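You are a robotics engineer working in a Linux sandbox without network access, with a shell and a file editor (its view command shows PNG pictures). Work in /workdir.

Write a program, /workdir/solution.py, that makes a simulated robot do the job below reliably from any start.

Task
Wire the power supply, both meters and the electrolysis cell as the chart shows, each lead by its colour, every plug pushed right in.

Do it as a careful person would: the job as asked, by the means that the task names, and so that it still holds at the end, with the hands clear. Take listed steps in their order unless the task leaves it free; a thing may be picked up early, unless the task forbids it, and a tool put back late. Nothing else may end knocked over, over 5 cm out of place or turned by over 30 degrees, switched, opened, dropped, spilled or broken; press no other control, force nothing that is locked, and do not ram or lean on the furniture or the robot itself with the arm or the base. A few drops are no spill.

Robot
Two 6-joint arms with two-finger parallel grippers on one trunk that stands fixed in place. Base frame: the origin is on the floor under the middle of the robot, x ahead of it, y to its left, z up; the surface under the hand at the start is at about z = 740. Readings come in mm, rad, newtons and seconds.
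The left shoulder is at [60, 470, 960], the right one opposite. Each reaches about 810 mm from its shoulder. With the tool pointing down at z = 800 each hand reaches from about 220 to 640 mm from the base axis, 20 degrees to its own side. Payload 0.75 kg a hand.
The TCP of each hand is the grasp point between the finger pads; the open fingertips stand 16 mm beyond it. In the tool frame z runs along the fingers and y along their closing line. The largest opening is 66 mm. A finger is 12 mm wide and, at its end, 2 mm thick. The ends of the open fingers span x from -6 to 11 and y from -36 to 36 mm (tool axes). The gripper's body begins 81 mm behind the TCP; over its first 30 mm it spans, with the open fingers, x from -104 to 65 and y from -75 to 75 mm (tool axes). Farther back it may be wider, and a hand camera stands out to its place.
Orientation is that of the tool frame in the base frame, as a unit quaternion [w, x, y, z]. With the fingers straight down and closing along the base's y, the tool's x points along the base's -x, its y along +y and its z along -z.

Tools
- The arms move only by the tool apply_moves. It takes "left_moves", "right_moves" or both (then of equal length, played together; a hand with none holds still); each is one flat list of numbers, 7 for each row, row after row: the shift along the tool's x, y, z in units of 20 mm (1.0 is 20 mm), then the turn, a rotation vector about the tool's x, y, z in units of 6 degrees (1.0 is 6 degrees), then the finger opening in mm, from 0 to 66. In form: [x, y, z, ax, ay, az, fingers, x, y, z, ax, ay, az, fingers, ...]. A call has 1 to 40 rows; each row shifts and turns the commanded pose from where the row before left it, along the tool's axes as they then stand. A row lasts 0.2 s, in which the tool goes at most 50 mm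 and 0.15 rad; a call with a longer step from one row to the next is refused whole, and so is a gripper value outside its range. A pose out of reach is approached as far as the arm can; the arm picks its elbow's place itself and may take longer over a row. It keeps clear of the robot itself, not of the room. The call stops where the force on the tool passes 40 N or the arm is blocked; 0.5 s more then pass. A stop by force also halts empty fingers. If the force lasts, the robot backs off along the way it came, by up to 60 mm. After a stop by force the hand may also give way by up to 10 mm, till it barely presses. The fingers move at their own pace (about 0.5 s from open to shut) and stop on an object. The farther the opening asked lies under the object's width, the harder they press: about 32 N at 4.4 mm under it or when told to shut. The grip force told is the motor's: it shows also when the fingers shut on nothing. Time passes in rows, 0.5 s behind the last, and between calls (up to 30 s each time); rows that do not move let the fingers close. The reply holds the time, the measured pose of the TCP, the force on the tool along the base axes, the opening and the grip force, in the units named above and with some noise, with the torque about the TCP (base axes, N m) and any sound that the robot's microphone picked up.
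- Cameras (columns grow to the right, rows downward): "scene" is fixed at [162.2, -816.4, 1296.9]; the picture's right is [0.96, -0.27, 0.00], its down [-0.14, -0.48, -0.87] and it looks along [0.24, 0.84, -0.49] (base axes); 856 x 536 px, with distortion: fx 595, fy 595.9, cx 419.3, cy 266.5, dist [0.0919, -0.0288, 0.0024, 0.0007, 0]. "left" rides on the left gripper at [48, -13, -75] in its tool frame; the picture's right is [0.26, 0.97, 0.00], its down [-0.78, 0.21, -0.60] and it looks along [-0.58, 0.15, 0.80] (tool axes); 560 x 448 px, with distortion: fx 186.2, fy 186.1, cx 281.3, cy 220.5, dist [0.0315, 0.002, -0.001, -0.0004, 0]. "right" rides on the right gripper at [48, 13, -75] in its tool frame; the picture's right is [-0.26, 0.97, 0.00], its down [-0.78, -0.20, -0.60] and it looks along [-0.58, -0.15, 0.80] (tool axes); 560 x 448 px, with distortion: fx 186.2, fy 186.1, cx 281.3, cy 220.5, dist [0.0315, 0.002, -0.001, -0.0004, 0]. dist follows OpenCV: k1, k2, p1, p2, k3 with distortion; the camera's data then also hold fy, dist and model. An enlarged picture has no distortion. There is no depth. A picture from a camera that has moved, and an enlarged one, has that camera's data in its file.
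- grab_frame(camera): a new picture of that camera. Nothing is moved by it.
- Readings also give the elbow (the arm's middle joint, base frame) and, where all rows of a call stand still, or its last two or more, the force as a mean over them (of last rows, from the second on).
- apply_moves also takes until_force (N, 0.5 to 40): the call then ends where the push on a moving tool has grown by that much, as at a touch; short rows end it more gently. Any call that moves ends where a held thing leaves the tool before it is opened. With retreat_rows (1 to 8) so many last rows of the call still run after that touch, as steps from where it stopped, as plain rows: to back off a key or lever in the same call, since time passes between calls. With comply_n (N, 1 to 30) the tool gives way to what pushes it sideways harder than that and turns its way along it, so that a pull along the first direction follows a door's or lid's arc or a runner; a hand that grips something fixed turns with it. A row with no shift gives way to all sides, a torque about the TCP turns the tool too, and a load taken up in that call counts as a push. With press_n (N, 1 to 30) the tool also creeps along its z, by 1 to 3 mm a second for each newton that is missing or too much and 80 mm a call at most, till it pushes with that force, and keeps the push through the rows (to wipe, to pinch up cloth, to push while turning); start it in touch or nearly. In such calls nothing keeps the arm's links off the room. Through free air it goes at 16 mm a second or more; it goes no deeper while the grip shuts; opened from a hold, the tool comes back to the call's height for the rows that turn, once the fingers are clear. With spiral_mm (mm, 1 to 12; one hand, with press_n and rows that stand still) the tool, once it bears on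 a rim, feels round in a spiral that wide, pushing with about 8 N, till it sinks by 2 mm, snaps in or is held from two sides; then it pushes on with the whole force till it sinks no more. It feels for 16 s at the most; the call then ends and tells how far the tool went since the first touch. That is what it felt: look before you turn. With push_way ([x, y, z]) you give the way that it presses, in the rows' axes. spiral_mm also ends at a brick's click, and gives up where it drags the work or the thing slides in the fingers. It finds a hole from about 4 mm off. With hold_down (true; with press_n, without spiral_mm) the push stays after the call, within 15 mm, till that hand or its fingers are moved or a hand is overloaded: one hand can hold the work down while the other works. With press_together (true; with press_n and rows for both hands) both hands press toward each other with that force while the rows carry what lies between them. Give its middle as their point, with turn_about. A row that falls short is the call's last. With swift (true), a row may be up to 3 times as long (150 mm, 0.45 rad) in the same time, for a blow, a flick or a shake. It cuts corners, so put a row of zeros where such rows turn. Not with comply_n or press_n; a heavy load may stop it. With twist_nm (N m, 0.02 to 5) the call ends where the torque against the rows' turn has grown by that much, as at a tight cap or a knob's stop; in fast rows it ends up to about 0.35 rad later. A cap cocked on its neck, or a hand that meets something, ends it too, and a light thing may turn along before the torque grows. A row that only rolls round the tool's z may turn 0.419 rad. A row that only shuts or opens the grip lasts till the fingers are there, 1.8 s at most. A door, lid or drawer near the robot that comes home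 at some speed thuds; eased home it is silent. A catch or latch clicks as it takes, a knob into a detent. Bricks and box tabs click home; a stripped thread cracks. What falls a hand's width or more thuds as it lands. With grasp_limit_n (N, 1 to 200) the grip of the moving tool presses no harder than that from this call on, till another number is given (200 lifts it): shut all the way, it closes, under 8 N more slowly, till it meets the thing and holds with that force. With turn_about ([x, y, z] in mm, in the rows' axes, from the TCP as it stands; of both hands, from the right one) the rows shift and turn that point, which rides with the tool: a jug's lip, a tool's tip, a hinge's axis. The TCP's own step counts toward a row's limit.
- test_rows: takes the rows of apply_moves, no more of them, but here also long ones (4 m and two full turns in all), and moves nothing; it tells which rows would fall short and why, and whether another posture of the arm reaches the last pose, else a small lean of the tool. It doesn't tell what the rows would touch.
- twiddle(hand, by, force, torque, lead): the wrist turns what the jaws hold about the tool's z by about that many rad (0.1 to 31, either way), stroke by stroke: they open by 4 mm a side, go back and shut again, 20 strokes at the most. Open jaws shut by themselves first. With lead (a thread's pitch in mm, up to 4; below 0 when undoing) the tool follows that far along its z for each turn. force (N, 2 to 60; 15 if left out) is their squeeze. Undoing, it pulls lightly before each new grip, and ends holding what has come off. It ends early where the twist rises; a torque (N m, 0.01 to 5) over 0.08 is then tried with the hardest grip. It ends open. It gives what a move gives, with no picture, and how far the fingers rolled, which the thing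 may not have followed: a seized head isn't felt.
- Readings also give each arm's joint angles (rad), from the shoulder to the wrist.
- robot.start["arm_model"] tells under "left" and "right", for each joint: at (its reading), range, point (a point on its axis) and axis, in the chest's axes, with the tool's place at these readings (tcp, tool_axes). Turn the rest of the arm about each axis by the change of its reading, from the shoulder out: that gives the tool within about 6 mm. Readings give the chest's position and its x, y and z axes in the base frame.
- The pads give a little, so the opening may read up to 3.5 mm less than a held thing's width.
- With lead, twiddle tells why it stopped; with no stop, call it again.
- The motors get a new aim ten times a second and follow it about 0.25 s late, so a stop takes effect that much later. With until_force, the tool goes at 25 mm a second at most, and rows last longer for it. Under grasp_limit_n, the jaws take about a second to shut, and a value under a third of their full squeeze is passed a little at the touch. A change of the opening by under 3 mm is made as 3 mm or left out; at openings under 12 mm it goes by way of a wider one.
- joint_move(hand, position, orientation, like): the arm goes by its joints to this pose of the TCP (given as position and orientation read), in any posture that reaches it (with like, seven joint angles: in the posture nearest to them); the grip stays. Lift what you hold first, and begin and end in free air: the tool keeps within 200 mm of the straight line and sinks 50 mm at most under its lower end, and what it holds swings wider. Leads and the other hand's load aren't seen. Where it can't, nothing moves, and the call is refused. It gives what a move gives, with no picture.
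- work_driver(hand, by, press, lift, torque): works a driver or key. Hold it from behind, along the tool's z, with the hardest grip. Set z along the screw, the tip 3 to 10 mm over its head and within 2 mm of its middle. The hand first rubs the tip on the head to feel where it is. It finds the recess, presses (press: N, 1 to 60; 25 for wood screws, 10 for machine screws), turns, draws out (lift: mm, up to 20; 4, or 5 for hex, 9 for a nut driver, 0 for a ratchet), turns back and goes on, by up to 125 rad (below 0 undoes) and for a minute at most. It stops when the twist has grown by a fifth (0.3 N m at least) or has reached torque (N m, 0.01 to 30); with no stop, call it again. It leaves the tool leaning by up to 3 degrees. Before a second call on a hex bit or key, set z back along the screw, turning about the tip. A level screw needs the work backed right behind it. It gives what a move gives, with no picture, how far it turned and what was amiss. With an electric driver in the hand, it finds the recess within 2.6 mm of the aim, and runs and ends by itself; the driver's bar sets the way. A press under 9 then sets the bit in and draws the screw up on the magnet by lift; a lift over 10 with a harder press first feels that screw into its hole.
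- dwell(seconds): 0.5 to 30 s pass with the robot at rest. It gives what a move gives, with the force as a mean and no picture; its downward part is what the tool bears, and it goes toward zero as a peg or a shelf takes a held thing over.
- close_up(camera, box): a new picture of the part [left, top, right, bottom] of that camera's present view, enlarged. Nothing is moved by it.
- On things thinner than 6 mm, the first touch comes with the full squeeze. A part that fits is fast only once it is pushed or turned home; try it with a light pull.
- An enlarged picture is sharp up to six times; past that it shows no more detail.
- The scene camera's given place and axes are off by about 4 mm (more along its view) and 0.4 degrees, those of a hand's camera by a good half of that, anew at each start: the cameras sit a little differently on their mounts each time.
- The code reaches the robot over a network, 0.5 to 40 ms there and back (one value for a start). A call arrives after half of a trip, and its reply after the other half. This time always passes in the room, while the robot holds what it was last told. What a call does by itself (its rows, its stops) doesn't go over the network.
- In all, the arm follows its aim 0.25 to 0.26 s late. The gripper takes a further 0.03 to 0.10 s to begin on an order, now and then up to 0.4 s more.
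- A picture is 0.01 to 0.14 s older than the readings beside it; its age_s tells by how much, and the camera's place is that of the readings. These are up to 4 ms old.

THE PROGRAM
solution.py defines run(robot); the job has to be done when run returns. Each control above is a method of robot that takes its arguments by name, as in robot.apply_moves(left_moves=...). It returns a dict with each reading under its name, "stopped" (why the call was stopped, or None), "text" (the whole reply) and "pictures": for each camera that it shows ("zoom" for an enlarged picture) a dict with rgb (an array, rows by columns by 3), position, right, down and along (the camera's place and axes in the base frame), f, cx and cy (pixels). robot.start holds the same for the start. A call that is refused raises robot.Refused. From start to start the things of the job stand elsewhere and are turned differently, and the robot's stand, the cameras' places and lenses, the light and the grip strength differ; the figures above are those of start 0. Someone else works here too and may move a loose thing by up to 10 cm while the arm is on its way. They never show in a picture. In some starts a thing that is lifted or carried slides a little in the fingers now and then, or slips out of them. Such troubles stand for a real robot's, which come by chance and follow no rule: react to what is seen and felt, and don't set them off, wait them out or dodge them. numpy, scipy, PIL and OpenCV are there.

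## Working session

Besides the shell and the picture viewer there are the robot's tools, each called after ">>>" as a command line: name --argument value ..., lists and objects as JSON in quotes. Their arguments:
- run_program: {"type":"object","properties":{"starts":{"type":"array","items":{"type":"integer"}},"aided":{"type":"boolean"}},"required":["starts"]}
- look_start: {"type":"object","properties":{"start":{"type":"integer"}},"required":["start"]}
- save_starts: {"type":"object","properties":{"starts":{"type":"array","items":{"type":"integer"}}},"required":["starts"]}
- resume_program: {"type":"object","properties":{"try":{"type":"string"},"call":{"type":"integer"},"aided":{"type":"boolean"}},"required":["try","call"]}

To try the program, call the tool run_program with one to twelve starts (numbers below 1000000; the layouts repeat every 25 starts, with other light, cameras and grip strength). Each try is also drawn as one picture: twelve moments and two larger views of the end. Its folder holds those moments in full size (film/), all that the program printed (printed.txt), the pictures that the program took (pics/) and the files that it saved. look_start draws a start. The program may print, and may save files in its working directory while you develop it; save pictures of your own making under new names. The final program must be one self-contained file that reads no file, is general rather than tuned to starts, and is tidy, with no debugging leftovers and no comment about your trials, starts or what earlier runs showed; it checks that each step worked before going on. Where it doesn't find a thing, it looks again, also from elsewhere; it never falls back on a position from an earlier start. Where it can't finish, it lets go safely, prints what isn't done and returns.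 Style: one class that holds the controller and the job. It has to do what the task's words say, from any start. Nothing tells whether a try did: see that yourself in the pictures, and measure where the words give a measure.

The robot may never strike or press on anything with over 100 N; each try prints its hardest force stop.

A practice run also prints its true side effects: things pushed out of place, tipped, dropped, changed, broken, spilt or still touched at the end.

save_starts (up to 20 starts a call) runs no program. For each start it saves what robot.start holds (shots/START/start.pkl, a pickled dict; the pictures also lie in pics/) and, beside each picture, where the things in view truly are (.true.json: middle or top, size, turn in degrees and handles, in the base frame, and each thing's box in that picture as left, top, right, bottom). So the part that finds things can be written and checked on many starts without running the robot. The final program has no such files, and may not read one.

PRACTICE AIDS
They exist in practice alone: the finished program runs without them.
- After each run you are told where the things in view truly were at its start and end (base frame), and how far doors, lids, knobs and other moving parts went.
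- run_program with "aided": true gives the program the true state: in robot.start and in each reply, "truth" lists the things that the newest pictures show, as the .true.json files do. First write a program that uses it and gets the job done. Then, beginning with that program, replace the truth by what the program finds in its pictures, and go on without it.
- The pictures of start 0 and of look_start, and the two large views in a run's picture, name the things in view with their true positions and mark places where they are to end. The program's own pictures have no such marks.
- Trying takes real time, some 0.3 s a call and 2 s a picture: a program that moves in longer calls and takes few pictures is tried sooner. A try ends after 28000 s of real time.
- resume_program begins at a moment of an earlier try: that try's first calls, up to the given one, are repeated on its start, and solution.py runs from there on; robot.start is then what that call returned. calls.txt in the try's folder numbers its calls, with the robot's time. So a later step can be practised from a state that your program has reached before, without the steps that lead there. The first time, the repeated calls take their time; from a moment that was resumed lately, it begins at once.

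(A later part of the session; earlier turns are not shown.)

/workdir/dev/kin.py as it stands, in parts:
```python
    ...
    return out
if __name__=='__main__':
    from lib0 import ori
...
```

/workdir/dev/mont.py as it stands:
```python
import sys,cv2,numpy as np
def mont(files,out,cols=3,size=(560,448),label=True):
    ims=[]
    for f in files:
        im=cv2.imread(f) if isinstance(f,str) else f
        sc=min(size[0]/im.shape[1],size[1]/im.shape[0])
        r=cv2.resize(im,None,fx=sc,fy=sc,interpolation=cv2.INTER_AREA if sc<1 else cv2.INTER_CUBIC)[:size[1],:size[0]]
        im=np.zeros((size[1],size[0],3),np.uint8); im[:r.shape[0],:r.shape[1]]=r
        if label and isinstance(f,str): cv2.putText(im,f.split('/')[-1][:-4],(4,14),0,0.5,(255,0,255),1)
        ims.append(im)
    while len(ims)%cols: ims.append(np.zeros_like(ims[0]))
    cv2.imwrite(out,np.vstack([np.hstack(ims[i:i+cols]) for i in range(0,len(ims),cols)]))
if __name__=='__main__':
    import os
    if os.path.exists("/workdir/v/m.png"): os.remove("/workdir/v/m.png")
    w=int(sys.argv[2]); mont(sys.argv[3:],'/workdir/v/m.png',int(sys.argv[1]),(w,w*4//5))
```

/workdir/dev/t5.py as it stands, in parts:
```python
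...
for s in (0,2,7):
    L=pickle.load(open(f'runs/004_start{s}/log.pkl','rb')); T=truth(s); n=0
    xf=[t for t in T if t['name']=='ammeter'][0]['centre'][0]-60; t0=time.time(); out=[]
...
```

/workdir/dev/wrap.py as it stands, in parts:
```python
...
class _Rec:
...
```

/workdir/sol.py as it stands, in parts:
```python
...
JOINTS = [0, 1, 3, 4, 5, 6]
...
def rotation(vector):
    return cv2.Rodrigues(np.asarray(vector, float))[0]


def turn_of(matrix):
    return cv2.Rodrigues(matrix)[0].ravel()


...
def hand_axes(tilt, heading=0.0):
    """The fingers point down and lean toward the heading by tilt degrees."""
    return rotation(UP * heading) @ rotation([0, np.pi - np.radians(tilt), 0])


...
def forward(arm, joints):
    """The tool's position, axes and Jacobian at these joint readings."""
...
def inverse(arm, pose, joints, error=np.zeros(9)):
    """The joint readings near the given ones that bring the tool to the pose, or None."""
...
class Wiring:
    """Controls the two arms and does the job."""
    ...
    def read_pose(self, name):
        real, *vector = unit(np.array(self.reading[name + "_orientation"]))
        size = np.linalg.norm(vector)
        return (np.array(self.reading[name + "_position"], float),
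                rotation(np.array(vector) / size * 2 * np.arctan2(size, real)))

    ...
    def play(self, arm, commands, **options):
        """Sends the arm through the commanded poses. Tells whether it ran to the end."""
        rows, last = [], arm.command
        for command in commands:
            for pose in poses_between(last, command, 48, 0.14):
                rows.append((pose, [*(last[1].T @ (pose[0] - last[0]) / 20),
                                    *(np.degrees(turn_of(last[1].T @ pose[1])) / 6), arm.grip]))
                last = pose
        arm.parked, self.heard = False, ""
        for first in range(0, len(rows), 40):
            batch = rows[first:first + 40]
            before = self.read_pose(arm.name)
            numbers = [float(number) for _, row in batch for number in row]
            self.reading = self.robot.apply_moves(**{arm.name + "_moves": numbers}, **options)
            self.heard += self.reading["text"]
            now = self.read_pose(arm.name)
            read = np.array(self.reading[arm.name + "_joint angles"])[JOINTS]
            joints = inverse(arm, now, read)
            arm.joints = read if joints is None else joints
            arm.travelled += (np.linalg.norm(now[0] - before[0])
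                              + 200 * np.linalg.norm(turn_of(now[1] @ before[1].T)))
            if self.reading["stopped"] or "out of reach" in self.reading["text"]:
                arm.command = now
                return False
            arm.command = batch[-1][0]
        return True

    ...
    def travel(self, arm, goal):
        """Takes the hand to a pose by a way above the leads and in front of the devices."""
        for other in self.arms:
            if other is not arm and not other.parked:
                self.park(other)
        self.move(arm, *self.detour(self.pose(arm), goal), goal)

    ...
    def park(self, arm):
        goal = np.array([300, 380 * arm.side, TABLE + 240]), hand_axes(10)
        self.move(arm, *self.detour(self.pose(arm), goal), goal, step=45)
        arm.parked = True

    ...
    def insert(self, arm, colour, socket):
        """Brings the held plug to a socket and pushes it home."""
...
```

```bash
cd /workdir; d=$(ls -d runs/* | tail -1); wc $d/log.txt; head -60 $d/log.txt | cut -c1-230
```

```text
  277  4752 25123 runs/013_start0/log.txt
[5 5s] survey_from left sup 528.5,269.4,-0.5 amm 539.5,85.9,-3.8 cel 0.0,0.0,0.0 vol 0.0,0.0,0.0 t[-0.  -0.   1.1] w[ 1.1 -1.1 -0.3]
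[9 10s] survey_from left sup 530.2,267.4,-0.2 amm 542.0,82.2,-4.0 cel 542.8,-105.4,2.6 vol 0.0,0.0,0.0 t[-0.1  0.2  2.5] w[ 0.7 -1.5 -0.6]
[13 14s] survey_from left sup 529.7,267.9,-0.5 amm 540.4,82.7,-4.0 cel 539.8,-104.5,2.4 vol 542.5,-302.8,-0.7 t[ 0.  -0.8  3.8] w[ 0.7 -1.2 -0.9]
[18 22s] survey_from right sup 528.3,269.2,-0.5 amm 538.9,84.0,-4.0 cel 538.1,-103.1,2.4 vol 540.3,-301.4,-1.1 t[ 1.2 -1.7 -1.1] w[-1.1  0.7 -2.9]
[22 26s] survey_from right sup 525.0,272.6,-0.2 amm 536.5,87.7,-3.6 cel 536.7,-99.2,2.9 vol 540.3,-297.2,-0.6 t[ 4.1 -4.6 -2.4] w[-0.6  0.4 -1.5]
[26 31s] survey_from right sup 525.9,272.4,-0.4 amm 536.5,86.9,-3.8 cel 535.8,-100.2,2.5 vol 538.3,-298.0,-0.8 t[ 4.2 -4.4 -0.9] w[-0.7  1.8 -0.9]
[30 39s] search blue [ 493.1 -296.   745.4] h-15.5 p-0.4 true [487.0, -295.0, 746.0] h-16 p0 | [ 466.  -392.6  745.4] h-16.6 p-0.4 true [459.0, -391.0, 746.0] h-16 p0
[36 49s] set_grip 0.0 pad [ 456.6 -390.1  744.8] F [-7.3, -3.1, 14.1]
[37 50s] take right blue tilt 15 width 10.6 grip 32.2
[38 50s] sight_held [ 452.6 -384.3  766.5] h-16.1 p-0.3 true [448.0, -385.0, 768.0] h-17 p-1 change [ 1.1 -0.4  0.2] [ 0.1 -0.3  0.5]
[40 52s] sight_sockets [(0, 0.4), (1, 0.4)] moved [-11.6  -6.2  -0.2] hand [  6.8   4.1 -16.2] now [ 526.7 -304.2   -1. ] true [ 533. -299.] 0 t[ 11.   -0.4 -17.1] w[ 1.9  1.2 -5.1]
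[41 54s] play tip [-12.2   0.4   0.7] F [-5.1, -2.1, 1.1] w 10.4 true [476.0, -331.0, 794.0] h3 p0 true [ 533. -299.] 0
[42 54s] sight_held [ 487.2 -327.1  776.1] h-0.9 p0.0 true [476.0, -331.0, 794.0] h3 p0 change [-0.1  0.   0.2] [-0.  -0.  -0.1]
[43 54s] sight_sockets [] moved [0. 0. 0.] hand [0. 0. 0.] now [ 526.7 -304.2   -1. ] true [ 533. -299.] 0 t[ 11.   -0.4 -17.1] w[ 1.8  1.1 -5.3]
[44 56s] play tip [-4.2  0.1 -0.3] F [-4.9, -1.4, 0.4] w 10.4 true [484.0, -331.0, 793.0] h3 p0 true [ 533. -299.] 0
[45 56s] sight_sockets [] moved [0. 0. 0.] hand [0. 0. 0.] now [ 526.7 -304.2   -1. ] true [ 533. -299.] 0 t[ 11.   -0.4 -17.1] w[ 1.8  1.1 -5.3]
[46 58s] play tip [ 7.3  2.  -0.5] F [-5.1, -1.6, 0.7] w 10.4 true [495.0, -329.0, 793.0] h3 p0 true [ 533. -299.] 0
[47 61s] play tip [18.  -1.7  5. ] F [-0.7, -1.2, 1.5] w 10.4 true [506.0, -333.0, 798.0] h2 p1 true [ 535. -301.] 1
[48 64s] play tip [23.5 -1.7  0.4] F [-2.5, 0.5, 3.4] w 10.6 true [509.0, -333.0, 796.0] h0 p15 true [ 535. -301.] 1
[49 67s] play tip [35.6 -1.8  4.8] F [1.5, 0.0, 0.4] w 10.6 true [516.0, -334.0, 804.0] h-10 p65 true [ 531.3 -311.3] 6
[51 71s] insert blue ('voltmeter', 1) -> False roll 0
[52 73s] play tip [15.5 -2.7  4.5] F [6.4, 2.3, -2.1] w 10.6 true [495.0, -334.0, 804.0] h-10 p70 true [ 532.1 -305.1] 3
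[54 75s] sight_sockets [] moved [0. 0. 0.] hand [0. 0. 0.] now [ 526.7 -304.2   -1. ] true [ 532.1 -305.1] 3 t[ 11.   -0.4 -17.1] w[ 1.9  1.3 -5.1]
[54] TROUBLE the sockets of the voltmeter aren't where they were
[60 84s] search blue [ 395.9 -348.7  745.5] h-34.5 p-0.1 true [392.0, -354.0, 750.0] h-39 p13 | [ 494.  -284.9  745.6] h-28.7 p-0.2 true [493.0, -281.0, 746.0] h-27 p0
[62] TROUBLE the blue plug isn't where it was
[68 96s] search blue [ 404.1 -356.3  745.5] h-31.2 p-0.0 true [392.0, -354.0, 750.0] h-39 p13 | [ 501.4 -291.8  745.5] h-27.9 p-0.1 true [493.0, -281.0, 746.0] h-27 p0
[70] TROUBLE the blue plug isn't where it was
[74 106s] search blue [ 391.9 -345.1  745.5] h-36.0 p-0.2 true [392.0, -354.0, 750.0] h-39 p13 | [ 487.5 -280.1  745.6] h-27.4 p-0.2 true [493.0, -281.0, 746.0] h-27 p0
[76] TROUBLE the blue plug isn't where it was
[82 119s] search blue [ 403.9 -355.7  745.5] h-31.4 p-0.0 true [392.0, -354.0, 750.0] h-39 p13 | [ 503.6 -292.8  745.6] h-29.8 p-0.1 true [493.0, -281.0, 746.0] h-27 p0
[84] TROUBLE the blue plug isn't where it was
[90 132s] search blue [ 404.1 -356.   745.5] h-31.2 p-0.0 true [392.0, -354.0, 750.0] h-39 p13 | [ 503.5 -292.9  745.6] h-29.4 p-0.1 true [493.0, -281.0, 746.0] h-27 p0
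[92] TROUBLE the blue plug isn't where it was
[100 148s] search green [459.1 -45.5 745.4] h-11.1 p-0.2 true [458.0, -44.0, 746.0] h-9 p0 | [ 450.1 -155.8  745.5] h-10.4 p-0.1 true [442.0, -153.0, 746.0] h-9 p0
[102] TROUBLE the green plug isn't where it was
[108 160s] search green [ 448.7 -156.3  745.6] h-9.4 p-0.1 true [442.0, -153.0, 746.0] h-9 p0 | [459.3 -45.6 745.5] h-11.0 p-0.2 true [458.0, -44.0, 746.0] h-9 p0
[110] TROUBLE the green plug isn't where it was
[119 179s] search green [453.3 -46.5 745.4] h-10.6 p-0.3 true [458.0, -44.0, 746.0] h-9 p0 | [ 450.  -156.7  745.5] h-10.3 p-0.2 true [442.0, -153.0, 746.0] h-9 p0
[122] TROUBLE the green plug isn't where it was
[131 200s] search green [453.3 -46.6 745.3] h-11.0 p-0.4 true [458.0, -44.0, 746.0] h-9 p0 | [ 449.2 -156.5  745.5] h-9.8 p-0.2 true [442.0, -153.0, 746.0] h-9 p0
[134] TROUBLE the green plug isn't where it was
[143 222s] search green [453.6 -46.9 745.3] h-11.8 p-0.4 true [458.0, -44.0, 746.0] h-9 p0 | [ 449.4 -157.2  745.5] h-10.6 p-0.1 true [442.0, -153.0, 746.0] h-9 p0
[146] TROUBLE the green plug isn't where it was
[155 245s] search green [453.7 -46.6 745.3] h-11.1 p-0.3 true [458.0, -44.0, 746.0] h-9 p0 | [ 448.5 -156.4  745.5] h-10.1 p-0.1 true [442.0, -153.0, 746.0] h-9 p0
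[158] TROUBLE the green plug isn't where it was
[161 259s] search yellow [428.   92.6 745.4] h0.4 p-0.2 true [429.0, 93.0, 746.0] h2 p0 | [428.5  -8.3 745.4] h-0.1 p-0.2 true [432.0, -7.0, 746.0] h2 p0
[169 270s] set_grip 0.0 pad [423.1  93.2 750.6] F [-6.1, 6.6, 14.0]
[170 271s] take left yellow tilt 25 width 10.4 grip 31.9
[171 271s] sight_held [419.2  92.  766. ] h-0.1 p-0.3 true [421.0, 90.0, 764.0] h2 p1 change [ 2.2 -0.2  1.7] [-0.1  0.4 -0.2]
[173 273s] sight_sockets [] moved [0. 0. 0.] hand [0. 0. 0.] now [535.9  79.9  -5.4] true [532.1  81.2] -4 t[-4.6  2.   5.4] w[ 0.9 -0.5 -2.7]
[173] TROUBLE the sockets of the ammeter aren't where they were
[183 294s] search yellow [401.2  65.3 745.3] h-1.9 p-0.1 true [403.0, 65.0, 746.0] h0 p0 | [428.4 -10.6 745.3] h4.2 p-0.2 true [432.0, -9.0, 746.0] h6 p0
[188 301s] set_grip 0.0 pad [397.7  65.1 750.7] F [-5.7, 8.8, 13.6]
[189 303s] take left yellow tilt 25 width 10.4 grip 31.6
[190 303s] sight_held [394.5  64.  771.8] h-2.4 p-0.9 true [396.0, 62.0, 770.0] h-1 p-1 change [ 3.5 -0.   1.9] [0.3 0.9 0.5]
[192 305s] sight_sockets [(0, 0.42)] moved [-1.1  0.6  0.1] hand [ 1.8 -1.  -1.1] now [534.8  80.5  -5.3] true [532.1  81.2] -4 t[-2.7  1.   4.3] w[ 0.5 -0.8 -3.3]
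[193 307s] play tip [-11.3   0.3   1.5] F [-4.1, 5.6, 1.1] w 10.4 true [494.0, 59.0, 777.0] h-3 p0 true [532.1  81.2] -4
[194 307s] sight_held [495.   60.9 776.7] h-5.5 p0.1 true [494.0, 59.0, 777.0] h-3 p0 change [-0.3  0.3  0.6] [-0.1 -0.3 -0.1]
[195 307s] sight_sockets [(1, 0.57)] moved [ 0.   0.6 -0. ] hand [-0.1 -1.2  0.6] now [534.8  81.1  -5.3] true [532.1  81.2] -4 t[-2.8 -0.2  4.9] w[ 1.1 -0.4 -2.9]
```

```bash
cd /workdir; d=runs/013_start0; python3 dev/mont.py 4 380 $d/pics/0{33,38,40,43}_zoom.png $d/pics/{171,173,192,195}_zoom.png; sed -n 61,76p $d/log.txt | cut -c1-200; grep -n STOPPED $d/log.txt | cut -c1-200
```

```text
[196 308s] play tip [-4.5 -1.3 -0.2] F [-4.6, 4.3, 2.1] w 10.4 true [500.0, 58.0, 775.0] h-3 p0 true [532.1  81.2] -4
[197 308s] sight_sockets [(1, 0.56)] moved [-0.  0.  0.] hand [ 0.  -0.1 -0.3] now [534.8  81.1  -5.3] true [532.1  81.2] -4 t[-2.8 -0.3  4.6] w[ 1.1 -0.5 -2.8]
[198 309s] play tip [-3.6 -0.3 -3.6] F [5.7, -6.7, -4.5] w 10.4 true [501.0, 59.0, 772.0] h-4 p0 true [532.1  81.2] -4
[199 310s] play tip [-5.1  0.2 -1.5] F [2.5, -2.9, -2.8] w 10.4 true [500.0, 60.0, 774.0] h-4 p0 true [532.1  81.2] -4
[200 311s] play tip [-3.3  2.7 -0.1] F [-4.7, 5.2, 0.9] w 10.4 true [502.0, 62.0, 775.0] h-3 p0 true [532.1  81.2] -4
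[201 312s] play tip [-1.3 -0.6  2.1] F [-3.5, 2.7, 1.6] w 10.4 true [503.0, 59.0, 777.0] h-4 p0 true [532.1  81.2] -4
[202 313s] play tip [-1.3 -0.9  2. ] F [3.0, -3.6, -0.7] w 10.4 true [503.0, 59.0, 777.0] h-4 p0 true [532.1  81.2] -4
[203 314s] play tip [ 0.2 -1.3 -1. ] F [-12.5, 10.8, 5.4] w 10.4 true [505.0, 58.0, 775.0] h-3 p0 true [532.1  81.2] -4
[203 314s] insert yellow ('ammeter', 1) -> False roll 0
[204 316s] play tip [-29.7  -1.2  -2.1] F [5.5, -7.3, -3.4] w 10.4 true [475.0, 61.0, 773.0] h-3 p0 true [532.1  81.2] -4
[206 318s] sight_sockets [] moved [0. 0. 0.] hand [0. 0. 0.] now [534.8  81.1  -5.3] true [532.1  81.2] -4 t[-2.8 -0.3  4.6] w[ 1.  -0.5 -2.8]
[206] TROUBLE the sockets of the ammeter aren't where they were
[216 338s] search yellow [398.1  59.9 745.3] h-2.1 p-0.2 true [398.0, 61.0, 746.0] h-1 p0 | [433.9 -18.7 745.3] h-1.0 p-0.2 true [437.0, -16.0, 746.0] h1 p0
   STOPPED 221 stopped in row 1 (left hand): the force on the tool passed its limit at 40 N (the readings are from after the stop); the commanded pose is now the measured one
   TEXT 221 ['stops so far: 1, the hardest at 40 N', 'stopped in row 1 (left hand): the force on the tool passed its limit at 40 N (the readings are from after the stop); the commanded pose is now the
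[221 346s] set_grip 0.0 pad [393.6  59.  749.9] F [0.9, -2.4, 3.5]
74:   STOPPED 221 stopped in row 1 (left hand): the force on the tool passed its limit at 40 N (the readings are from after the stop); the commanded pose is now the measured one
117:   STOPPED 261 stopped in row 1 (left hand): the force on the tool passed its limit at 40 N (the readings are from after the stop); the commanded pose is now the measured one
128:   STOPPED 270 stopped in row 1 (left hand): the force on the tool passed its limit at 40 N (the readings are from after the stop); the commanded pose is now the measured one
146:   STOPPED 285 stopped in row 1 (left hand): the force on the tool passed its limit at 43 N (the readings are from after the stop); the commanded pose is now the measured one
159:   STOPPED 296 stopped in row 1 (left hand): the force on the tool passed its limit at 40 N (the readings are from after the stop); the commanded pose is now the measured one
173:   STOPPED 308 stopped in row 1 (left hand): the force on the tool passed its limit at 50 N (the readings are from after the stop); the commanded pose is now the measured one
225:   STOPPED 343 stopped in row 2 (left hand): the force on the tool passed its limit at 40 N (the readings are from after the stop); the commanded pose is now the measured one[ WARN:0@0.069] global loadsave.cpp:275 findDecoder imread_('runs/013_start0/pics/040_zoom.png'): can't open/read file: check file path/integrity
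Traceback (most recent call last):
  File "/workdir/dev/mont.py", line 16, in <module>
    w=int(sys.argv[2]); mont(sys.argv[3:],'/workdir/v/m.png',int(sys.argv[1]),(w,w*4//5))
                        ~~~~^^^^^^^^^^^^^^^^^^^^^^^^^^^^^^^^^^^^^^^^^^^^^^^^^^^^^^^^^^^^^
  File "/workdir/dev/mont.py", line 6, in mont
    sc=min(size[0]/im.shape[1],size[1]/im.shape[0])
                   ^^^^^^^^
AttributeError: 'NoneType' object has no attribute 'shape'
```

View /workdir/v/m.png

```text
The path /workdir/v/m.png does not exist. Please provide a valid path.
```

```bash
cd /workdir; d=runs/013_start0; ls $d/pics/*.png | sed 's|.*/||' | tr '\n' ' ' | cut -c1-1500; sed -n 30,46p $d/calls.txt | tr '\n' ';'
```

```text
000_left.png 000_right.png 000_scene.png 003_zoom.png 004_zoom.png 006_zoom.png 008_zoom.png 009_zoom.png 010_zoom.png 013_zoom.png 014_zoom.png 015_zoom.png 019_zoom.png 020_zoom.png 021_zoom.png 024_zoom.png 025_zoom.png 026_zoom.png 029_zoom.png 030_zoom.png 031_zoom.png 033_zoom.png 036_zoom.png 038_zoom.png 046_zoom.png 048_zoom.png 050_zoom.png 051_zoom.png 054_zoom.png 065_zoom.png 073_zoom.png 075_zoom.png 078_zoom.png 080_zoom.png 083_zoom.png 085_zoom.png 088_zoom.png 090_zoom.png 093_zoom.png 095_zoom.png 097_zoom.png 100_zoom.png 102_zoom.png 105_zoom.png 107_zoom.png 109_zoom.png 112_zoom.png 114_zoom.png 116_zoom.png 119_zoom.png 121_zoom.png 123_zoom.png 126_zoom.png 128_zoom.png 130_zoom.png 133_zoom.png 135_zoom.png 137_zoom.png 139_zoom.png 143_zoom.png 147_zoom.png 149_zoom.png 151_zoom.png 153_zoom.png 157_zoom.png 161_zoom.png 163_zoom.png 165_zoom.png 167_zoom.png 171_zoom.png 174_zoom.png 177_zoom.png 179_zoom.png 181_zoom.png 184_zoom.png 188_zoom.png 191_zoom.png 194_zoom.png 202_zoom.png 204_zoom.png 212_zoom.png 216_zoom.png 218_zoom.png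 223_zoom.png 225_zoom.png 227_zoom.png 228_zoom.png 230_zoom.png 240_zoom.png 248_zoom.png 251_zoom.png 253_zoom.png 259_zoom.png 261_zoom.png 269_zoom.png 272_zoom.png 274_zoom.png 279_zoom.png 281_zoom.png 289_zoom.png 292_zoom.png 295_zoom.png 304_zoom.png 306_zoom.png 311_zoom.png 314_zoom.png 320_zoom.png 322_zoom.png 330_zoom.png 332_zoom.png 341_zoom.png 343_zoom.png 354_zoom.png 356_zoom.png 362_zoom.png 364
30 39.0 s close_up;31 43.5 s apply_moves;32 43.5 s close_up;33 45.1 s apply_moves;34 46.0 s apply_moves;35 47.6 s apply_moves;36 48.9 s apply_moves;37 50.3 s apply_moves;38 50.3 s close_up;39 52.3 s apply_moves;40 52.3 s close_up;41 54.2 s apply_moves;42 54.3 s close_up;43 54.3 s close_up;44 55.9 s apply_moves;45 55.9 s close_up;46 57.7 s apply_moves;
```

```bash
cd /workdir; cat > dev/rl.py <<'E'
import sys,pickle,glob,os; sys.path[:0]=['/workdir','/workdir/dev']
import numpy as np, cv2, sol
from sol import *
np.set_printoptions(precision=1, suppress=True, linewidth=220)
def rdir(run): return sorted(glob.glob(f'/workdir/runs/{run}*'))[0]
def load(run):
    d=rdir(run); L=pickle.load(open(d+'/log.pkl','rb')); F=sorted(glob.glob(d+'/pics/*_zoom.png'),key=lambda f:int(os.path.basename(f).split('_')[0]))
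    return L,dict(zip([i for i,(n,k,o) in enumerate(L) if n=='close_up'],F))
class Fake:
    def __init__(s,L):
        s.start=L[0][2]
        for p in s.start['pictures'].values(): p['rgb']=np.zeros((448,560,3),np.uint8)
def joints(run):
    L,_=load(run); w=Wiring(Fake(L)); out={}
    for i,(n,k,o) in enumerate(L):
        if n!='apply_moves': continue
        w.reading=o
        for a in w.arms:
            if a.name+'_moves' in k:
                p,R=a.command; path=[]
                q=inverse(a,w.read_pose(a.name),np.array(o[a.name+'_joint angles'])[JOINTS])
                for r in np.array(k[a.name+'_moves']).reshape(-1,7): p=p+R@r[:3]*20; R=R@rotation(np.radians(r[3:6]*6)); path.append((p,R))
                a.command=w.read_pose(a.name) if o['stopped'] else (p,R)
                out[i]=Record(arm=a,q=q,dq=q-a.joints,e=inverse(a,a.command,q)-q,path=path,o=o,J=forward(a,q)[2]); a.joints=q
    return out
if __name__=='__main__':
    from mont import mont
    if os.path.exists('/workdir/v/m.png'): os.remove('/workdir/v/m.png')
    L,F=load(sys.argv[1]); W=int(sys.argv[3]); ims=[]
    for c in sys.argv[4:]:
        im=cv2.imread(F[int(c)]); cv2.putText(im,c,(4,24),0,0.8,(255,0,255),2); ims.append(im)
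    mont(ims,'/workdir/v/m.png',int(sys.argv[2]),(W,W*4//5))
E
python3 dev/rl.py 013 4 380 32 38 40 62 171 173 192 195
python3 - <<'E'
import sys; sys.path.insert(0,'/workdir/dev')
from rl import *
J=joints('013')
for i in list(range(31,48))+list(range(184,205)):
    if i in J:
        r=J[i]; F=np.r_[r.o[r.arm.name+'_ft_force'],np.array(r.o[r.arm.name+'_wrist_torque'])*1000]
        print(i,len(r.path),'dq',r.dq*1000,'e',r.e*1000,'tau',r.J.T@F/1000)
E
```

```text
31 10 dq [-481.2  405.3  145.2  -87.3 -570.6  -17. ] e [ -4.3  12.4  -0.1 -15.8  -2.    2.4] tau [-0.2 -0.8 -1.  -0.1 -0.2  0. ]
33 3 dq [-14.   88.7 -31.6 -17.8 -55.5 -23.7] e [ -5.    8.1  -7.  -34.2  -5.8  21.4] tau [0.1 0.1 1.4 0.2 0.7 0. ]
34 2 dq [ -3.4   2.   -1.4 -23.3  -9.4   2.2] e [ -2.4 -13.5   2.4 -31.2  -3.1  25. ] tau [-0.3  0.5 -0.6 -0.  -0.3  0.1]
35 5 dq [  4.6  35.    0.4 -47.4 -35.4  73.9] e [ -2.   18.2  -1.3 -18.1  -9.8  12.9] tau [ 0.1 -4.9 -0.6 -0.   0.8  0. ]
36 3 dq [ -6.4   0.4  -0.4  14.2   0.3 -17.3] e [  4.4  17.9  -1.  -32.3 -10.   30.2] tau [-0.5 -3.9  0.7 -0.2  1.2 -0.1]
37 4 dq [ 22.4 -80.1  30.7  66.9  46.9 -47.7] e [ -0.8 -13.1   5.7 -33.    4.3  25.9] tau [ 0.1  0.4 -1.2 -0.  -0.8  0. ]
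39 7 dq [ 110.9  -45.8 -178.9  108.2  203.4 -275.2] e [  0.    6.1  -6.3 -15.    1.4  14.8] tau [ 0.1  0.2  1.5  0.1  0.7 -0. ]
41 6 dq [-27.1  60.4  20.5   5.7 -91.7 -97.9] e [ -0.1   8.4  -7.  -18.5   0.8  17.7] tau [-0.1  0.2  1.8  0.1  0.8 -0. ]
44 5 dq [ -8.9  18.8 -30.1   8.1   9.7 -16.8] e [  0.3  10.8 -12.9 -22.6   5.9  23.1] tau [ 0.2  0.5  1.8  0.1  0.8 -0. ]
46 6 dq [ -4.6  27.5 -48.6   2.8  19.6  -3.5] e [ -4.9  10.1 -14.7 -19.9  10.4  12.4] tau [0.1 0.4 1.8 0.1 0.8 0. ]
47 13 dq [-13.1   6.2 -31.5  -5.4  14.6  -1.4] e [ -0.7   6.6   2.8 -16.2  -2.8   9.7] tau [-0.4 -0.6 -0.  -0.2  0.1 -0.1]
184 8 dq [ -13.7  219.4  317.7 -317.6 -559.2  290.8] e [-3.5  1.7  8.4 -2.2 -8.7 -4.4] tau [-0.2 -1.1 -0.6 -0.1  0.1  0. ]
186 3 dq [-29.9  59.9 -38.7  -8.2 -34.5 -14.8] e [ 0.3  7.  -7.2 -3.3 -4.7 -0.9] tau [-0.4 -0.1  1.2  0.2  0.9  0.1]
187 5 dq [  4.4  31.5 -13.3 -25.5  -9.3  26.5] e [ -2.3  20.6  -2.9  -1.5 -21.2   3.3] tau [-0.3 -5.5  1.  -0.   2.6 -0. ]
188 3 dq [-2.9  0.7 -1.6 -1.3 -4.6 -1.1] e [  0.6  19.8  -1.2  -0.1 -16.6   4.4] tau [-0.8 -4.7  0.5 -0.2  2.  -0. ]
189 4 dq [ 15.3 -65.   29.   21.8  31.7 -10.2] e [  3.3 -23.7  11.2  -3.4  -6.3  -2.1] tau [ 0.6  0.9 -1.4 -0.1 -1.3 -0.1]
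191 7 dq [-123.5   34.9 -247.6  104.7  106.7 -304.7] e [ -2.4   4.   -8.9   8.1   3.5 -17.7] tau [-0.5  0.6  1.9  0.1  1.1 -0. ]
193 7 dq [-32.5 121.6 -90.1   8.7 -21.6 -27.9] e [ 0.2  6.2 -6.3  1.2 -0.2 -2.8] tau [-0.6  0.4  1.7  0.   1.1 -0. ]
196 4 dq [ -9.   17.  -27.2  10.5  -0.  -10.9] e [ -4.4   1.6   4.3  -1.5 -19.5  -9.9] tau [-0.  -0.   1.5  0.2  1.2  0. ]
198 2 dq [ -5.9  -2.2  17.7   0.4 -27.1 -14.8] e [ -3.6 -27.    4.5  -4.3  -6.8  -5.8] tau [ 0.5  1.2 -1.3  0.1 -1.3  0. ]
199 2 dq [ 2.2 -5.3  1.6 -0.1  9.9 -2.3] e [  1.9 -24.9  -4.   -5.2   2.6   4.3] tau [ 0.3  0.8 -0.5  0.  -0.8 -0. ]
200 2 dq [-4.2 -1.3 -2.6  0.4  5.  10.3] e [-0.8  5.  -9.6 -6.5  0.3  0.3] tau [-0.4  0.7  2.   0.2  1.3  0. ]
201 2 dq [  3.3   3.7 -10.9  -7.6  -1.2   2.9] e [  1.4   4.7  -4.4  -0.2  -7.9 -12.6] tau [ 0.2 -0.1  1.   0.2  0.8  0. ]
202 2 dq [-0.5 -0.7  1.7  1.  -2.7 -8.6] e [ -0.8  -9.7   8.    3.8  -6.2 -10.9] tau [ 0.3 -0.4 -1.3  0.  -0.8  0.1]
203 5 dq [ -3.3  20.6 -38.8  24.3  32.3 -18.9] e [-11.5  12.7 -18.7   0.4 -10.1 -22.5] tau [ 0.3 -0.5  3.3  0.4  2.6  0.1]
204 8 dq [ 37.9 -68.  138.1 -31.1 -46.5  79.2] e [  3.5 -28.1  12.9  -9.1  -9.    7.5] tau [ 0.7  0.5 -1.9 -0.  -1.5  0. ]
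```

View /workdir/v/m.png

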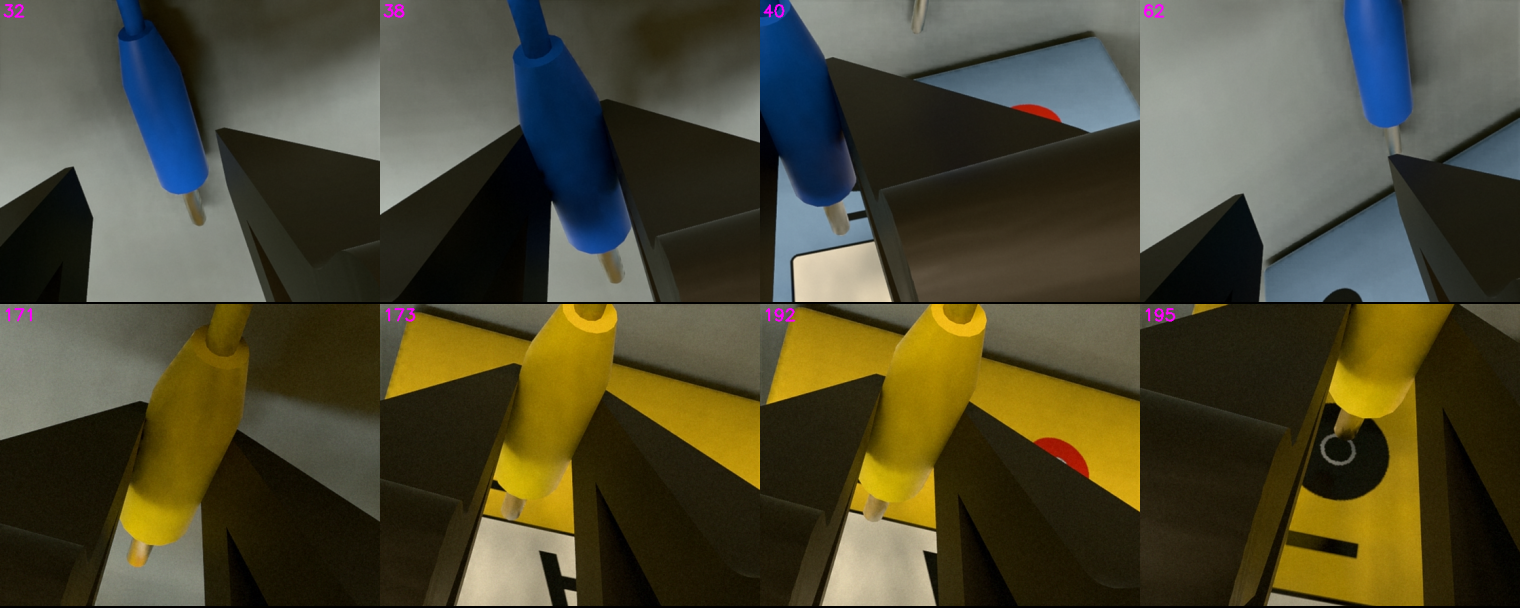

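```bash
cd /workdir; python3 - <<'E'
import sys; sys.path.insert(0,'/workdir/dev')
from rl import *
J=joints('013'); L,_=load('013')
for i in list(range(39,47))+list(range(191,205)):
    if i in J:
        r=J[i]; a=r.arm; rd=np.array(r.o[a.name+'_joint angles'])[JOINTS]
        P=np.array([inverse(a,p,r.q)-r.q for p in r.path])*1000
        print(i,'q-read',(r.q-rd)*1000,'clock',r.o['clock'],'path sh',P[:,1].round(),'el',P[:,2].round(),'wr',P[:,4].round())
E
```

```text
39 q-read [-0.4  0.2 -0.3  2.7  1.8 -1.7] clock 52.3 path sh [ 33. -29. -87. -48. -28.  -5.   6.] el [172. 166. 153. 111.  64.  13.  -6.] wr [-199. -133.  -65.  -47.  -27.   -5.    1.]
41 q-read [ 0.5 -0.4 -0.8  1.4  1.1 -3.6] clock 54.2 path sh [-54. -48. -40. -30. -11.   8.] el [-15.  16.  46.  74.  28.  -7.] wr [ 89.  49.   8. -32. -14.   1.]
44 q-read [ 0.6  0.4 -0.9  0.6  1.7 -1.4] clock 55.9 path sh [-10.  -5.   0.   5.  11.] el [ 23.  14.   5.  -4. -13.] wr [-9. -5. -2.  2.  6.]
46 q-read [-1.  -0.1 -0.5  3.4  2.3 -4.8] clock 57.7 path sh [-17. -11.  -6.  -1.   5.  10.] el [ 36.  26.  16.   6.  -5. -15.] wr [-14.  -9.  -4.   1.   6.  10.]
191 q-read [0.1 0.3 1.1 0.8 0.7 2.3] clock 304.7 path sh [ -59.  -97. -134.  -73.  -39.   -0.    4.] el [240. 238. 232. 163.  86.  -1.  -9.] wr [-113.  -78.  -42.  -32.  -18.    1.    3.]
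193 q-read [ 0.6 -0.1  1.  -0.4  0.1  1.4] clock 306.7 path sh [-118.  -98.  -78.  -57.  -35.  -15.    6.] el [101. 102.  81.  80.  76.  36.  -6.] wr [ 17.   3. -11. -23. -36. -14.  -0.]
196 q-read [0.6 0.9 0.8 1.  2.  1.6] clock 308.1 path sh [-11.  -7.  -3.   2.] el [21. 15. 10.  4.] wr [ -5. -10. -15. -19.]
198 q-read [-0.3 -1.3  0.5  3.5 -1.1 -1.2] clock 309.1 path sh [-22. -27.] el [-6.  5.] wr [ 8. -7.]
199 q-read [-0.1  0.4 -0.8  3.3  1.8 -1.5] clock 310.0 path sh [-22. -25.] el [ 3. -4.] wr [-10.   3.]
200 q-read [-0.3 -0.9  1.5  3.7 -0.1 -2.2] clock 310.9 path sh [3. 5.] el [ -1. -10.] wr [-2.  0.]
201 q-read [ 1.  -1.2  0.7 -0.9  0.7  4.7] clock 311.9 path sh [1. 5.] el [ 1. -4.] wr [-6. -8.]
202 q-read [ 0.5 -1.9  2.4  0.1 -2.   3.1] clock 312.8 path sh [ -9. -10.] el [3. 8.] wr [-5. -6.]
203 q-read [ 0.2 -2.3  2.6  0.4 -0.7  3.2] clock 314.3 path sh [-16.  -9.  -2.   5.  13.] el [ 34.  21.   8.  -5. -19.] wr [-32. -27. -21. -16. -10.]
204 q-read [ 0.1 -0.3  0.7  4.4  1.8 -1.5] clock 316.5 path sh [ 43.  32.  22.  11.   1.  -9. -19. -28.] el [-130. -108.  -87.  -66.  -46.  -26.   -6.   13.] wr [40. 32. 25. 17. 10.  4. -3. -9.]
```

```bash
cd /workdir; cat sol.py dev/wrap.py > solution.py; cat >> solution.py <<'E'
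def run(robot):
    r=_Rec(robot); w=Wiring(r); rng=np.random.default_rng(0); out=[]
    for arm in w.arms: w.park(arm)
    for arm,p,t in ((w.arms[0],[420,60,830],28),(w.arms[1],[430,-300,830],18)):
        w.travel(arm,(np.array(p,float),hand_axes(t))); q0=arm.joints.copy()
        def go(tag,qs):
            b=arm.joints; w.play(arm,[forward(arm,q)[:2] for q in qs]); out.append((arm.name,tag,qs[-1],qs[-1]-qs[-2],b,arm.joints,w.reading))
        A=np.array([12,25,18,25,25,25])*1e-3
        for mode in ('fast','slow'):
            for i in range(16):
                s=rng.choice([-1,1],6); e=q0+rng.uniform(-5,5,6)*1e-3
                go(mode,[e-s*A*1.6]*2+([e] if mode=='fast' else [e-s*A*f for f in (0.8,0.3,0.2,0.1,0.05,0)]))
        P,R=forward(arm,q0)[:2]
        for tag,f in (('x',lambda k:(P+[0.4*k,0,0],R)),('pitch',lambda k:(P,rotation([0,0.002*k,0])@R))):
            w.play(arm,[f(-50),f(-25),f(0)])
            for k in range(1,17):
                b=arm.joints; w.play(arm,[f(k)]); out.append((arm.name,tag,f(k),None,b,w.read_pose(arm.name),w.reading))
    _pk.dump(out,open('id.pkl','wb'))
E
cat > dev/t6.py <<'E'
import sys; sys.path.insert(0,'/workdir/dev')
from rl import *
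O=pickle.load(open(rdir(sys.argv[1])+'/id.pkl','rb'))
for h in ('left','right'):
    for m in ('fast','slow'):
        R=[o for o in O if o[0]==h and o[1]==m]; E=np.array([o[2]-o[5] for o in R])*1000; S=np.sign([o[3] for o in R])
        for s in (1,-1): print(h,m,s,'mean',np.array([E[S[:,j]==s,j].mean() for j in range(6)]),'sd',np.array([E[S[:,j]==s,j].std() for j in range(6)]))
    R=[o for o in O if o[0]==h and o[1]=='x']; print('x',np.array([o[5][0]-R[0][2][0] for o in R]).T)
    R=[o for o in O if o[0]==h and o[1]=='pitch']; print('pitch',np.array([turn_of(o[5][1]@R[0][2][1].T)[1]*1000 for o in R]).round())
E
```

```text
(no output)
```

>>> run_program --starts '[0]' --aided true

```text
start 0: the program ran to its end; ended at 171 s after 137 calls; force stops 0; side effects: none; picture: runs/014_start0/film.png
truly, at the start (base frame, mm): red lead middle [359.0, 265.0, 743.0]; red plug middle [449.0, 325.0, 746.0], turned -84.0 degrees; red plug middle [460.0, 226.0, 746.0], turned -84.0 degrees; yellow lead middle [334.0, 39.0, 743.0]; yellow plug middle [429.0, 93.0, 746.0], turned -88.0 degrees; yellow plug middle [432.0, -7.0, 746.0], turned -88.0 degrees; black lead middle [311.0, -18.0, 742.0]; black plug middle [460.0, 176.0, 746.0], turned -90.0 degrees; black plug middle [458.0, -214.0, 746.0], turned -90.0 degrees; green lead middle [351.0, -84.0, 743.0]; green plug middle [458.0, -44.0, 746.0], turned -99.0 degrees; green plug middle [442.0, -153.0, 746.0], turned -99.0 degrees; blue lead middle [380.0, -316.0, 743.0]; blue plug middle [487.0, -295.0, 746.0], turned -106.0 degrees; blue plug middle [459.0, -391.0, 746.0], turned -106.0 degrees; ammeter middle [592.0, 77.0, 801.0], turned -94.0 degrees
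truly, at the end (base frame, mm): red lead middle [359.0, 265.0, 743.0]; red plug middle [449.0, 325.0, 746.0], turned -84.0 degrees; red plug middle [460.0, 226.0, 746.0], turned -84.0 degrees; yellow lead middle [334.0, 39.0, 743.0]; yellow plug middle [429.0, 93.0, 746.0], turned -88.0 degrees; yellow plug middle [432.0, -7.0, 746.0], turned -88.0 degrees; black lead middle [311.0, -18.0, 742.0]; black plug middle [460.0, 176.0, 746.0], turned -90.0 degrees; black plug middle [458.0, -214.0, 746.0], turned -90.0 degrees; green lead middle [351.0, -84.0, 743.0]; green plug middle [458.0, -44.0, 746.0], turned -99.0 degrees; green plug middle [442.0, -153.0, 746.0], turned -99.0 degrees; blue lead middle [380.0, -316.0, 743.0]; blue plug middle [487.0, -295.0, 746.0], turned -106.0 degrees; blue plug middle [459.0, -391.0, 746.0], turned -106.0 degrees; voltmeter middle [593.0, -299.0, 801.0], turned -90.0 degrees
```

```bash
cd /workdir; python3 dev/t6.py 014
```

```text
left fast 1 mean [0.8 9.5 2.6 2.5 3.8 0.7] sd [2.4 3.5 5.7 3.  5.  5.7]
left fast -1 mean [ -1.1 -24.2  -3.6  -5.3 -10.4  -2.7] sd [1.9 3.5 7.3 3.6 3.3 3.5]
left slow 1 mean [3.1 8.8 2.8 2.2 2.3 1.9] sd [0.7 2.2 4.4 3.1 2.6 2.5]
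left slow -1 mean [ -3.  -20.1  -6.5  -3.8  -6.6  -2.9] sd [0.8 1.3 3.2 2.5 4.2 4.3]
x [[ 0.   0.   0.6  0.9  1.   1.1  1.9  2.1  2.2  2.3  3.2  3.3  3.3  3.4  3.4  4.6]
 [ 1.1  1.2  0.1 -0.2 -0.2 -0.3  0.5  0.5  0.4  0.3  1.   0.8  0.8  0.8  0.8  0.3]
 [ 2.9  3.   3.5  3.2  3.2  3.2  3.3  2.9  2.9  2.9  2.9  3.   3.   2.5  2.5  2.8]]
pitch [ 4.  4.  4.  8.  8. 11. 17. 17. 17. 16. 16. 27. 27. 27. 27. 27.]
right fast 1 mean [  1.1   8.7   6.6 -13.7   7.1  13.3] sd [2.9 3.  3.7 4.9 7.2 6.5]
right fast -1 mean [ -2.7 -15.7  -9.6 -16.4  -5.9   5.7] sd [1.7 3.3 5.6 5.1 3.2 9.7]
right slow 1 mean [  1.2   3.8   4.9 -10.5   6.1   8.6] sd [1.6 1.4 0.9 3.3 4.6 6.9]
right slow -1 mean [ -3.5 -18.   -3.6 -19.6  -4.2   7.5] sd [2.1 2.2 4.4 3.2 4.  3.4]
x [[-3.4 -2.7 -2.5 -2.3 -2.2 -1.1 -0.6  0.1  0.3  0.8  1.2  1.2  2.   2.4  2.9  3.1]
 [ 1.4  2.   1.8  1.5  1.3  0.9  1.1  1.5  1.6  1.8  2.   2.   1.5  1.7  2.   2.1]
 [ 0.1 -0.  -0.1 -0.3 -0.  -0.5 -0.   0.7  0.8  0.4 -0.  -0.1 -0.6 -0.3  0.3 -0. ]]
pitch [ 6.  6.  6. 14. 14. 18. 18. 18. 18. 18. 22. 22. 22. 22. 32. 32.]
```

```bash
cd /workdir; cat > dev/t7.py <<'E'
import sys; sys.path.insert(0,'/workdir/dev')
from rl import *
O=pickle.load(open(rdir('014')+'/id.pkl','rb')); L,_=load('014'); w=Wiring(Fake(L))
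for a in w.arms:
    h=a.name
    for m in ('fast','slow'):
        R=[o for o in O if o[0]==h and o[1]==m]; E=np.array([o[2]-o[5] for o in R])*1000; S=np.sign([o[3] for o in R]); J=forward(a,R[0][5])[2]
        res=E.copy()
        for j in range(6):
            for s in (1,-1): res[S[:,j]==s,j]-=E[S[:,j]==s,j].mean()
        C=res@J.T/1000; print(h,m,'cart sd',(C*[1,1,1,1e3,1e3,1e3]).std(0))
        T=np.array([J.T@np.r_[o[6][h+'_ft_force'],np.array(o[6][h+'_wrist_torque'])*1000]/1000 for o in R])
        if h=='left':
            for e,s,t,c in list(zip(E,S,T,C))[:9]: print('   ',''.join('+' if x>0 else '-' for x in s),e.round(),np.array2string(t,precision=2),c*[1,1,1,1e3,1e3,1e3])
    for m in ('x','pitch'):
        R=[o for o in O if o[0]==h and o[1]==m]; Q=np.array([np.array(o[6][h+'_joint angles'])[JOINTS] for o in R]); print(h,m); print(((Q-Q[0]).T*1000).round().astype(int))
E
python3 dev/t7.py
```

```text
Traceback (most recent call last):
  File "/workdir/dev/t7.py", line 3, in <module>
    O=pickle.load(open(rdir('014')+'/id.pkl','rb')); L,_=load('014'); w=Wiring(Fake(L))
                                                         ~~~~^^^^^^^
  File "/workdir/dev/rl.py", line 7, in load
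    d=rdir(run); L=pickle.load(open(d+'/log.pkl','rb')); F=sorted(glob.glob(d+'/pics/*_zoom.png'),key=lambda f:int(os.path.basename(f).split('_')[0]))
                               ~~~~^^^^^^^^^^^^^^^^^^^
FileNotFoundError: [Errno 2] No such file or directory: '/workdir/runs/014_start0/log.pkl'
```

```bash
cd /workdir; sed -i "s/load('014')/load('013')/" dev/t7.py; python3 dev/t7.py
```

```text
left fast cart sd [1.  1.5 1.4 4.1 2.5 3. ]
    +++--- [ 4. 13. -0. -6. -9. -5.] [-0.11 -0.97 -0.71 -0.08  0.01  0.08] [-1.  -1.1 -1.   3.7  0.6 -4.9]
    ++-++- [  2.  13. -16.   5.   9.  -7.] [-0.22  0.23  1.74  0.26  0.98 -0.  ] [ 0.9 -2.7  2.  -2.  -2.3 -2.1]
    ------ [ -2. -21.  -0. -11. -12.   2.] [ 0.2   1.13  0.16  0.2  -0.21  0.08] [ 0.2  1.3 -2.2  4.5 -1.1  1.1]
    ++-+++ [-1.  5.  2.  0. -5.  6.] [-0.13  0.56  1.87  0.17  0.99 -0.08] [ 0.8  0.2  0.9 -8.2 -3.2  1.8]
    --++-+ [ -2. -19.  -2.   8.  -4.  -4.] [ 0.95  0.83 -1.41 -0.08 -1.26 -0.07] [-0.1  0.7 -1.9  5.3  6.   2.9]
    -+--++ [ -1.  13. -19.  -2.  11.  -4.] [-0.85  0.3   1.76  0.16  1.07  0.03] [ 1.8 -2.5  2.6 -3.1 -2.2  0.9]
    +-+-+- [  2. -21.   1.  -6.   6.  -5.] [ 0.59  0.58 -1.55 -0.   -1.41  0.06] [-0.4  0.  -1.1  4.3  1.2 -2.2]
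    +++-++ [-3. 14. -3.  1.  4. -8.] [ 0.16 -0.5  -0.18  0.07 -0.06  0.08] [ 1.5  0.1 -0.8 -0.   3.7 -0.8]
    ---+-- [ -1. -22.  -4.   0.  -9.  -2.] [-0.21  1.61  0.64  0.05 -0.01 -0.04] [ 0.   0.3 -0.7  3.1 -0.5  0.3]
left slow cart sd [0.5 0.9 0.7 3.  2.4 2.4]
    +--++- [  4. -21.  -7.   1.  -2.  -1.] [ 0.36  2.01  0.68  0.18 -0.26 -0.05] [ 0.2 -1.3  0.7 -5.  -2.5 -1.8]
    -++-++ [-3. 13. -3. -2.  3. -2.] [ 0.47 -1.15 -0.38  0.11  0.05  0.06] [ 0.4 -1.  -0.8  0.8  0.7 -2.4]
    ---+++ [ -2. -20.  -9.  -3.   3.   6.] [ 0.03  1.93  0.8   0.14 -0.23 -0.04] [ 0.7 -0.8  1.2 -1.4 -4.9  0. ]
    +++--- [  2.   7.  10.  -8. -12.  -1.] [-0.04 -1.   -0.65 -0.1   0.02  0.03] [-0.2  1.3 -1.   1.  -1.2 -2.4]
    +++-+- [ 4.  9. -2. -2.  6. -1.] [-0.34 -1.17 -0.55 -0.19 -0.02  0.01] [ 0.  -1.3  1.2 -2.8 -0.9  2.8]
    +++-++ [ 3.  9.  1. -1.  6.  2.] [-0.2  -0.84 -0.55 -0.1  -0.13  0.01] [-0.2  0.2  0.1  0.7  1.7  3.1]
    +++++- [ 2. 10.  1.  6.  1. -7.] [ 0.29 -1.18 -0.94 -0.16 -0.21 -0.01] [ 0.3 -0.4 -0.2 -1.2  1.8 -1.5]
    --+-++ [ -4. -22.   7.  -3.   1.   0.] [ 0.41  0.43 -1.67 -0.12 -1.42  0.03] [-0.2  0.8  0.   0.5  1.1 -0.7]
    ++--++ [ 2.  9. -8. -2.  4.  2.] [-0.21 -0.29  0.59  0.14  0.49  0.05] [ 0.2  0.2  0.1 -0.5  0.9  2.6]
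left x
[[  0   0   0   0   0   0  -4  -4  -4  -4  -6  -6  -6  -6  -6  -7]
 [  0   0   2   4   4   4   4   5   5   7   7   7   7   9   9  10]
 [  0   0  -5  -7  -7  -7  -7  -9  -9 -11 -11 -11 -12 -12 -12 -16]
 [  0   2   2   2   2   2   2   4   4   4   4   4   4   4   4   6]
 [  0   0   1   1   1   1   1   1   1   1   3   3   3   3   3   3]
 [  0   0  -2  -4  -4  -4  -4  -6  -6  -6  -7  -9  -9  -9  -9 -13]]
left pitch
[[  0  -1  -1  -1  -1  -1  -3  -3  -3  -3  -3  -7  -7  -7  -7  -7]
 [  0   0   0   0   0   0   0   0   0   0   0   0   0   0   0   0]
 [  0  -2  -7 -11 -11 -11 -12 -14 -14 -14 -14 -18 -18 -18 -18 -18]
 [  0   0   2   7   7  16  25  25  25  25  25  39  41  41  41  41]
 [  0   0   6   7   7   9  11  11  11  11  11  14  14  14  16  16]
 [  0   0  -2  -7  -7 -12 -19 -19 -21 -21 -21 -37 -37 -37 -37 -37]]
right fast cart sd [1.2 0.8 1.7 2.4 3.1 3.9]
right slow cart sd [1.1 0.7 1.1 2.5 2.8 2.5]
right x
[[  0   0   0  -2  -2  -3  -3  -3  -3  -3  -3  -5  -7  -7  -7  -7]
 [  0   3   3   3   3   7   7   7   7  10  12  12  13  13  15  15]
 [  0  -3  -3  -3  -5  -7 -10 -12 -14 -16 -17 -19 -21 -21 -24 -26]
 [  0   0   0   0   0   2   3   5   5   5   5   5   7   7   7   7]
 [  0   1   1   1   1   1   3   7   7   7   7   7   7   8  10  10]
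 [  0   0  -2  -4  -4  -9  -9 -11 -11 -11 -11 -11 -16 -16 -18 -18]]
right pitch
[[  0   0   0  -3  -3  -3  -3  -3  -3  -5  -5  -5  -5  -5  -9  -9]
 [  0   0   0   0   0   0   0   0   0   0   0   0   1   1   1   1]
 [  0   0   0  -2  -4  -7  -7  -9  -9  -9 -12 -12 -12 -12 -19 -19]
 [  0   0   0  16  16  24  24  24  24  24  28  28  28  28  47  47]
 [  0   0   0   3   3  14  16  16  16  16  21  21  21  21  33  33]
 [  0   0   0 -17 -19 -28 -28 -28 -28 -28 -35 -35 -35 -35 -56 -56]]
```

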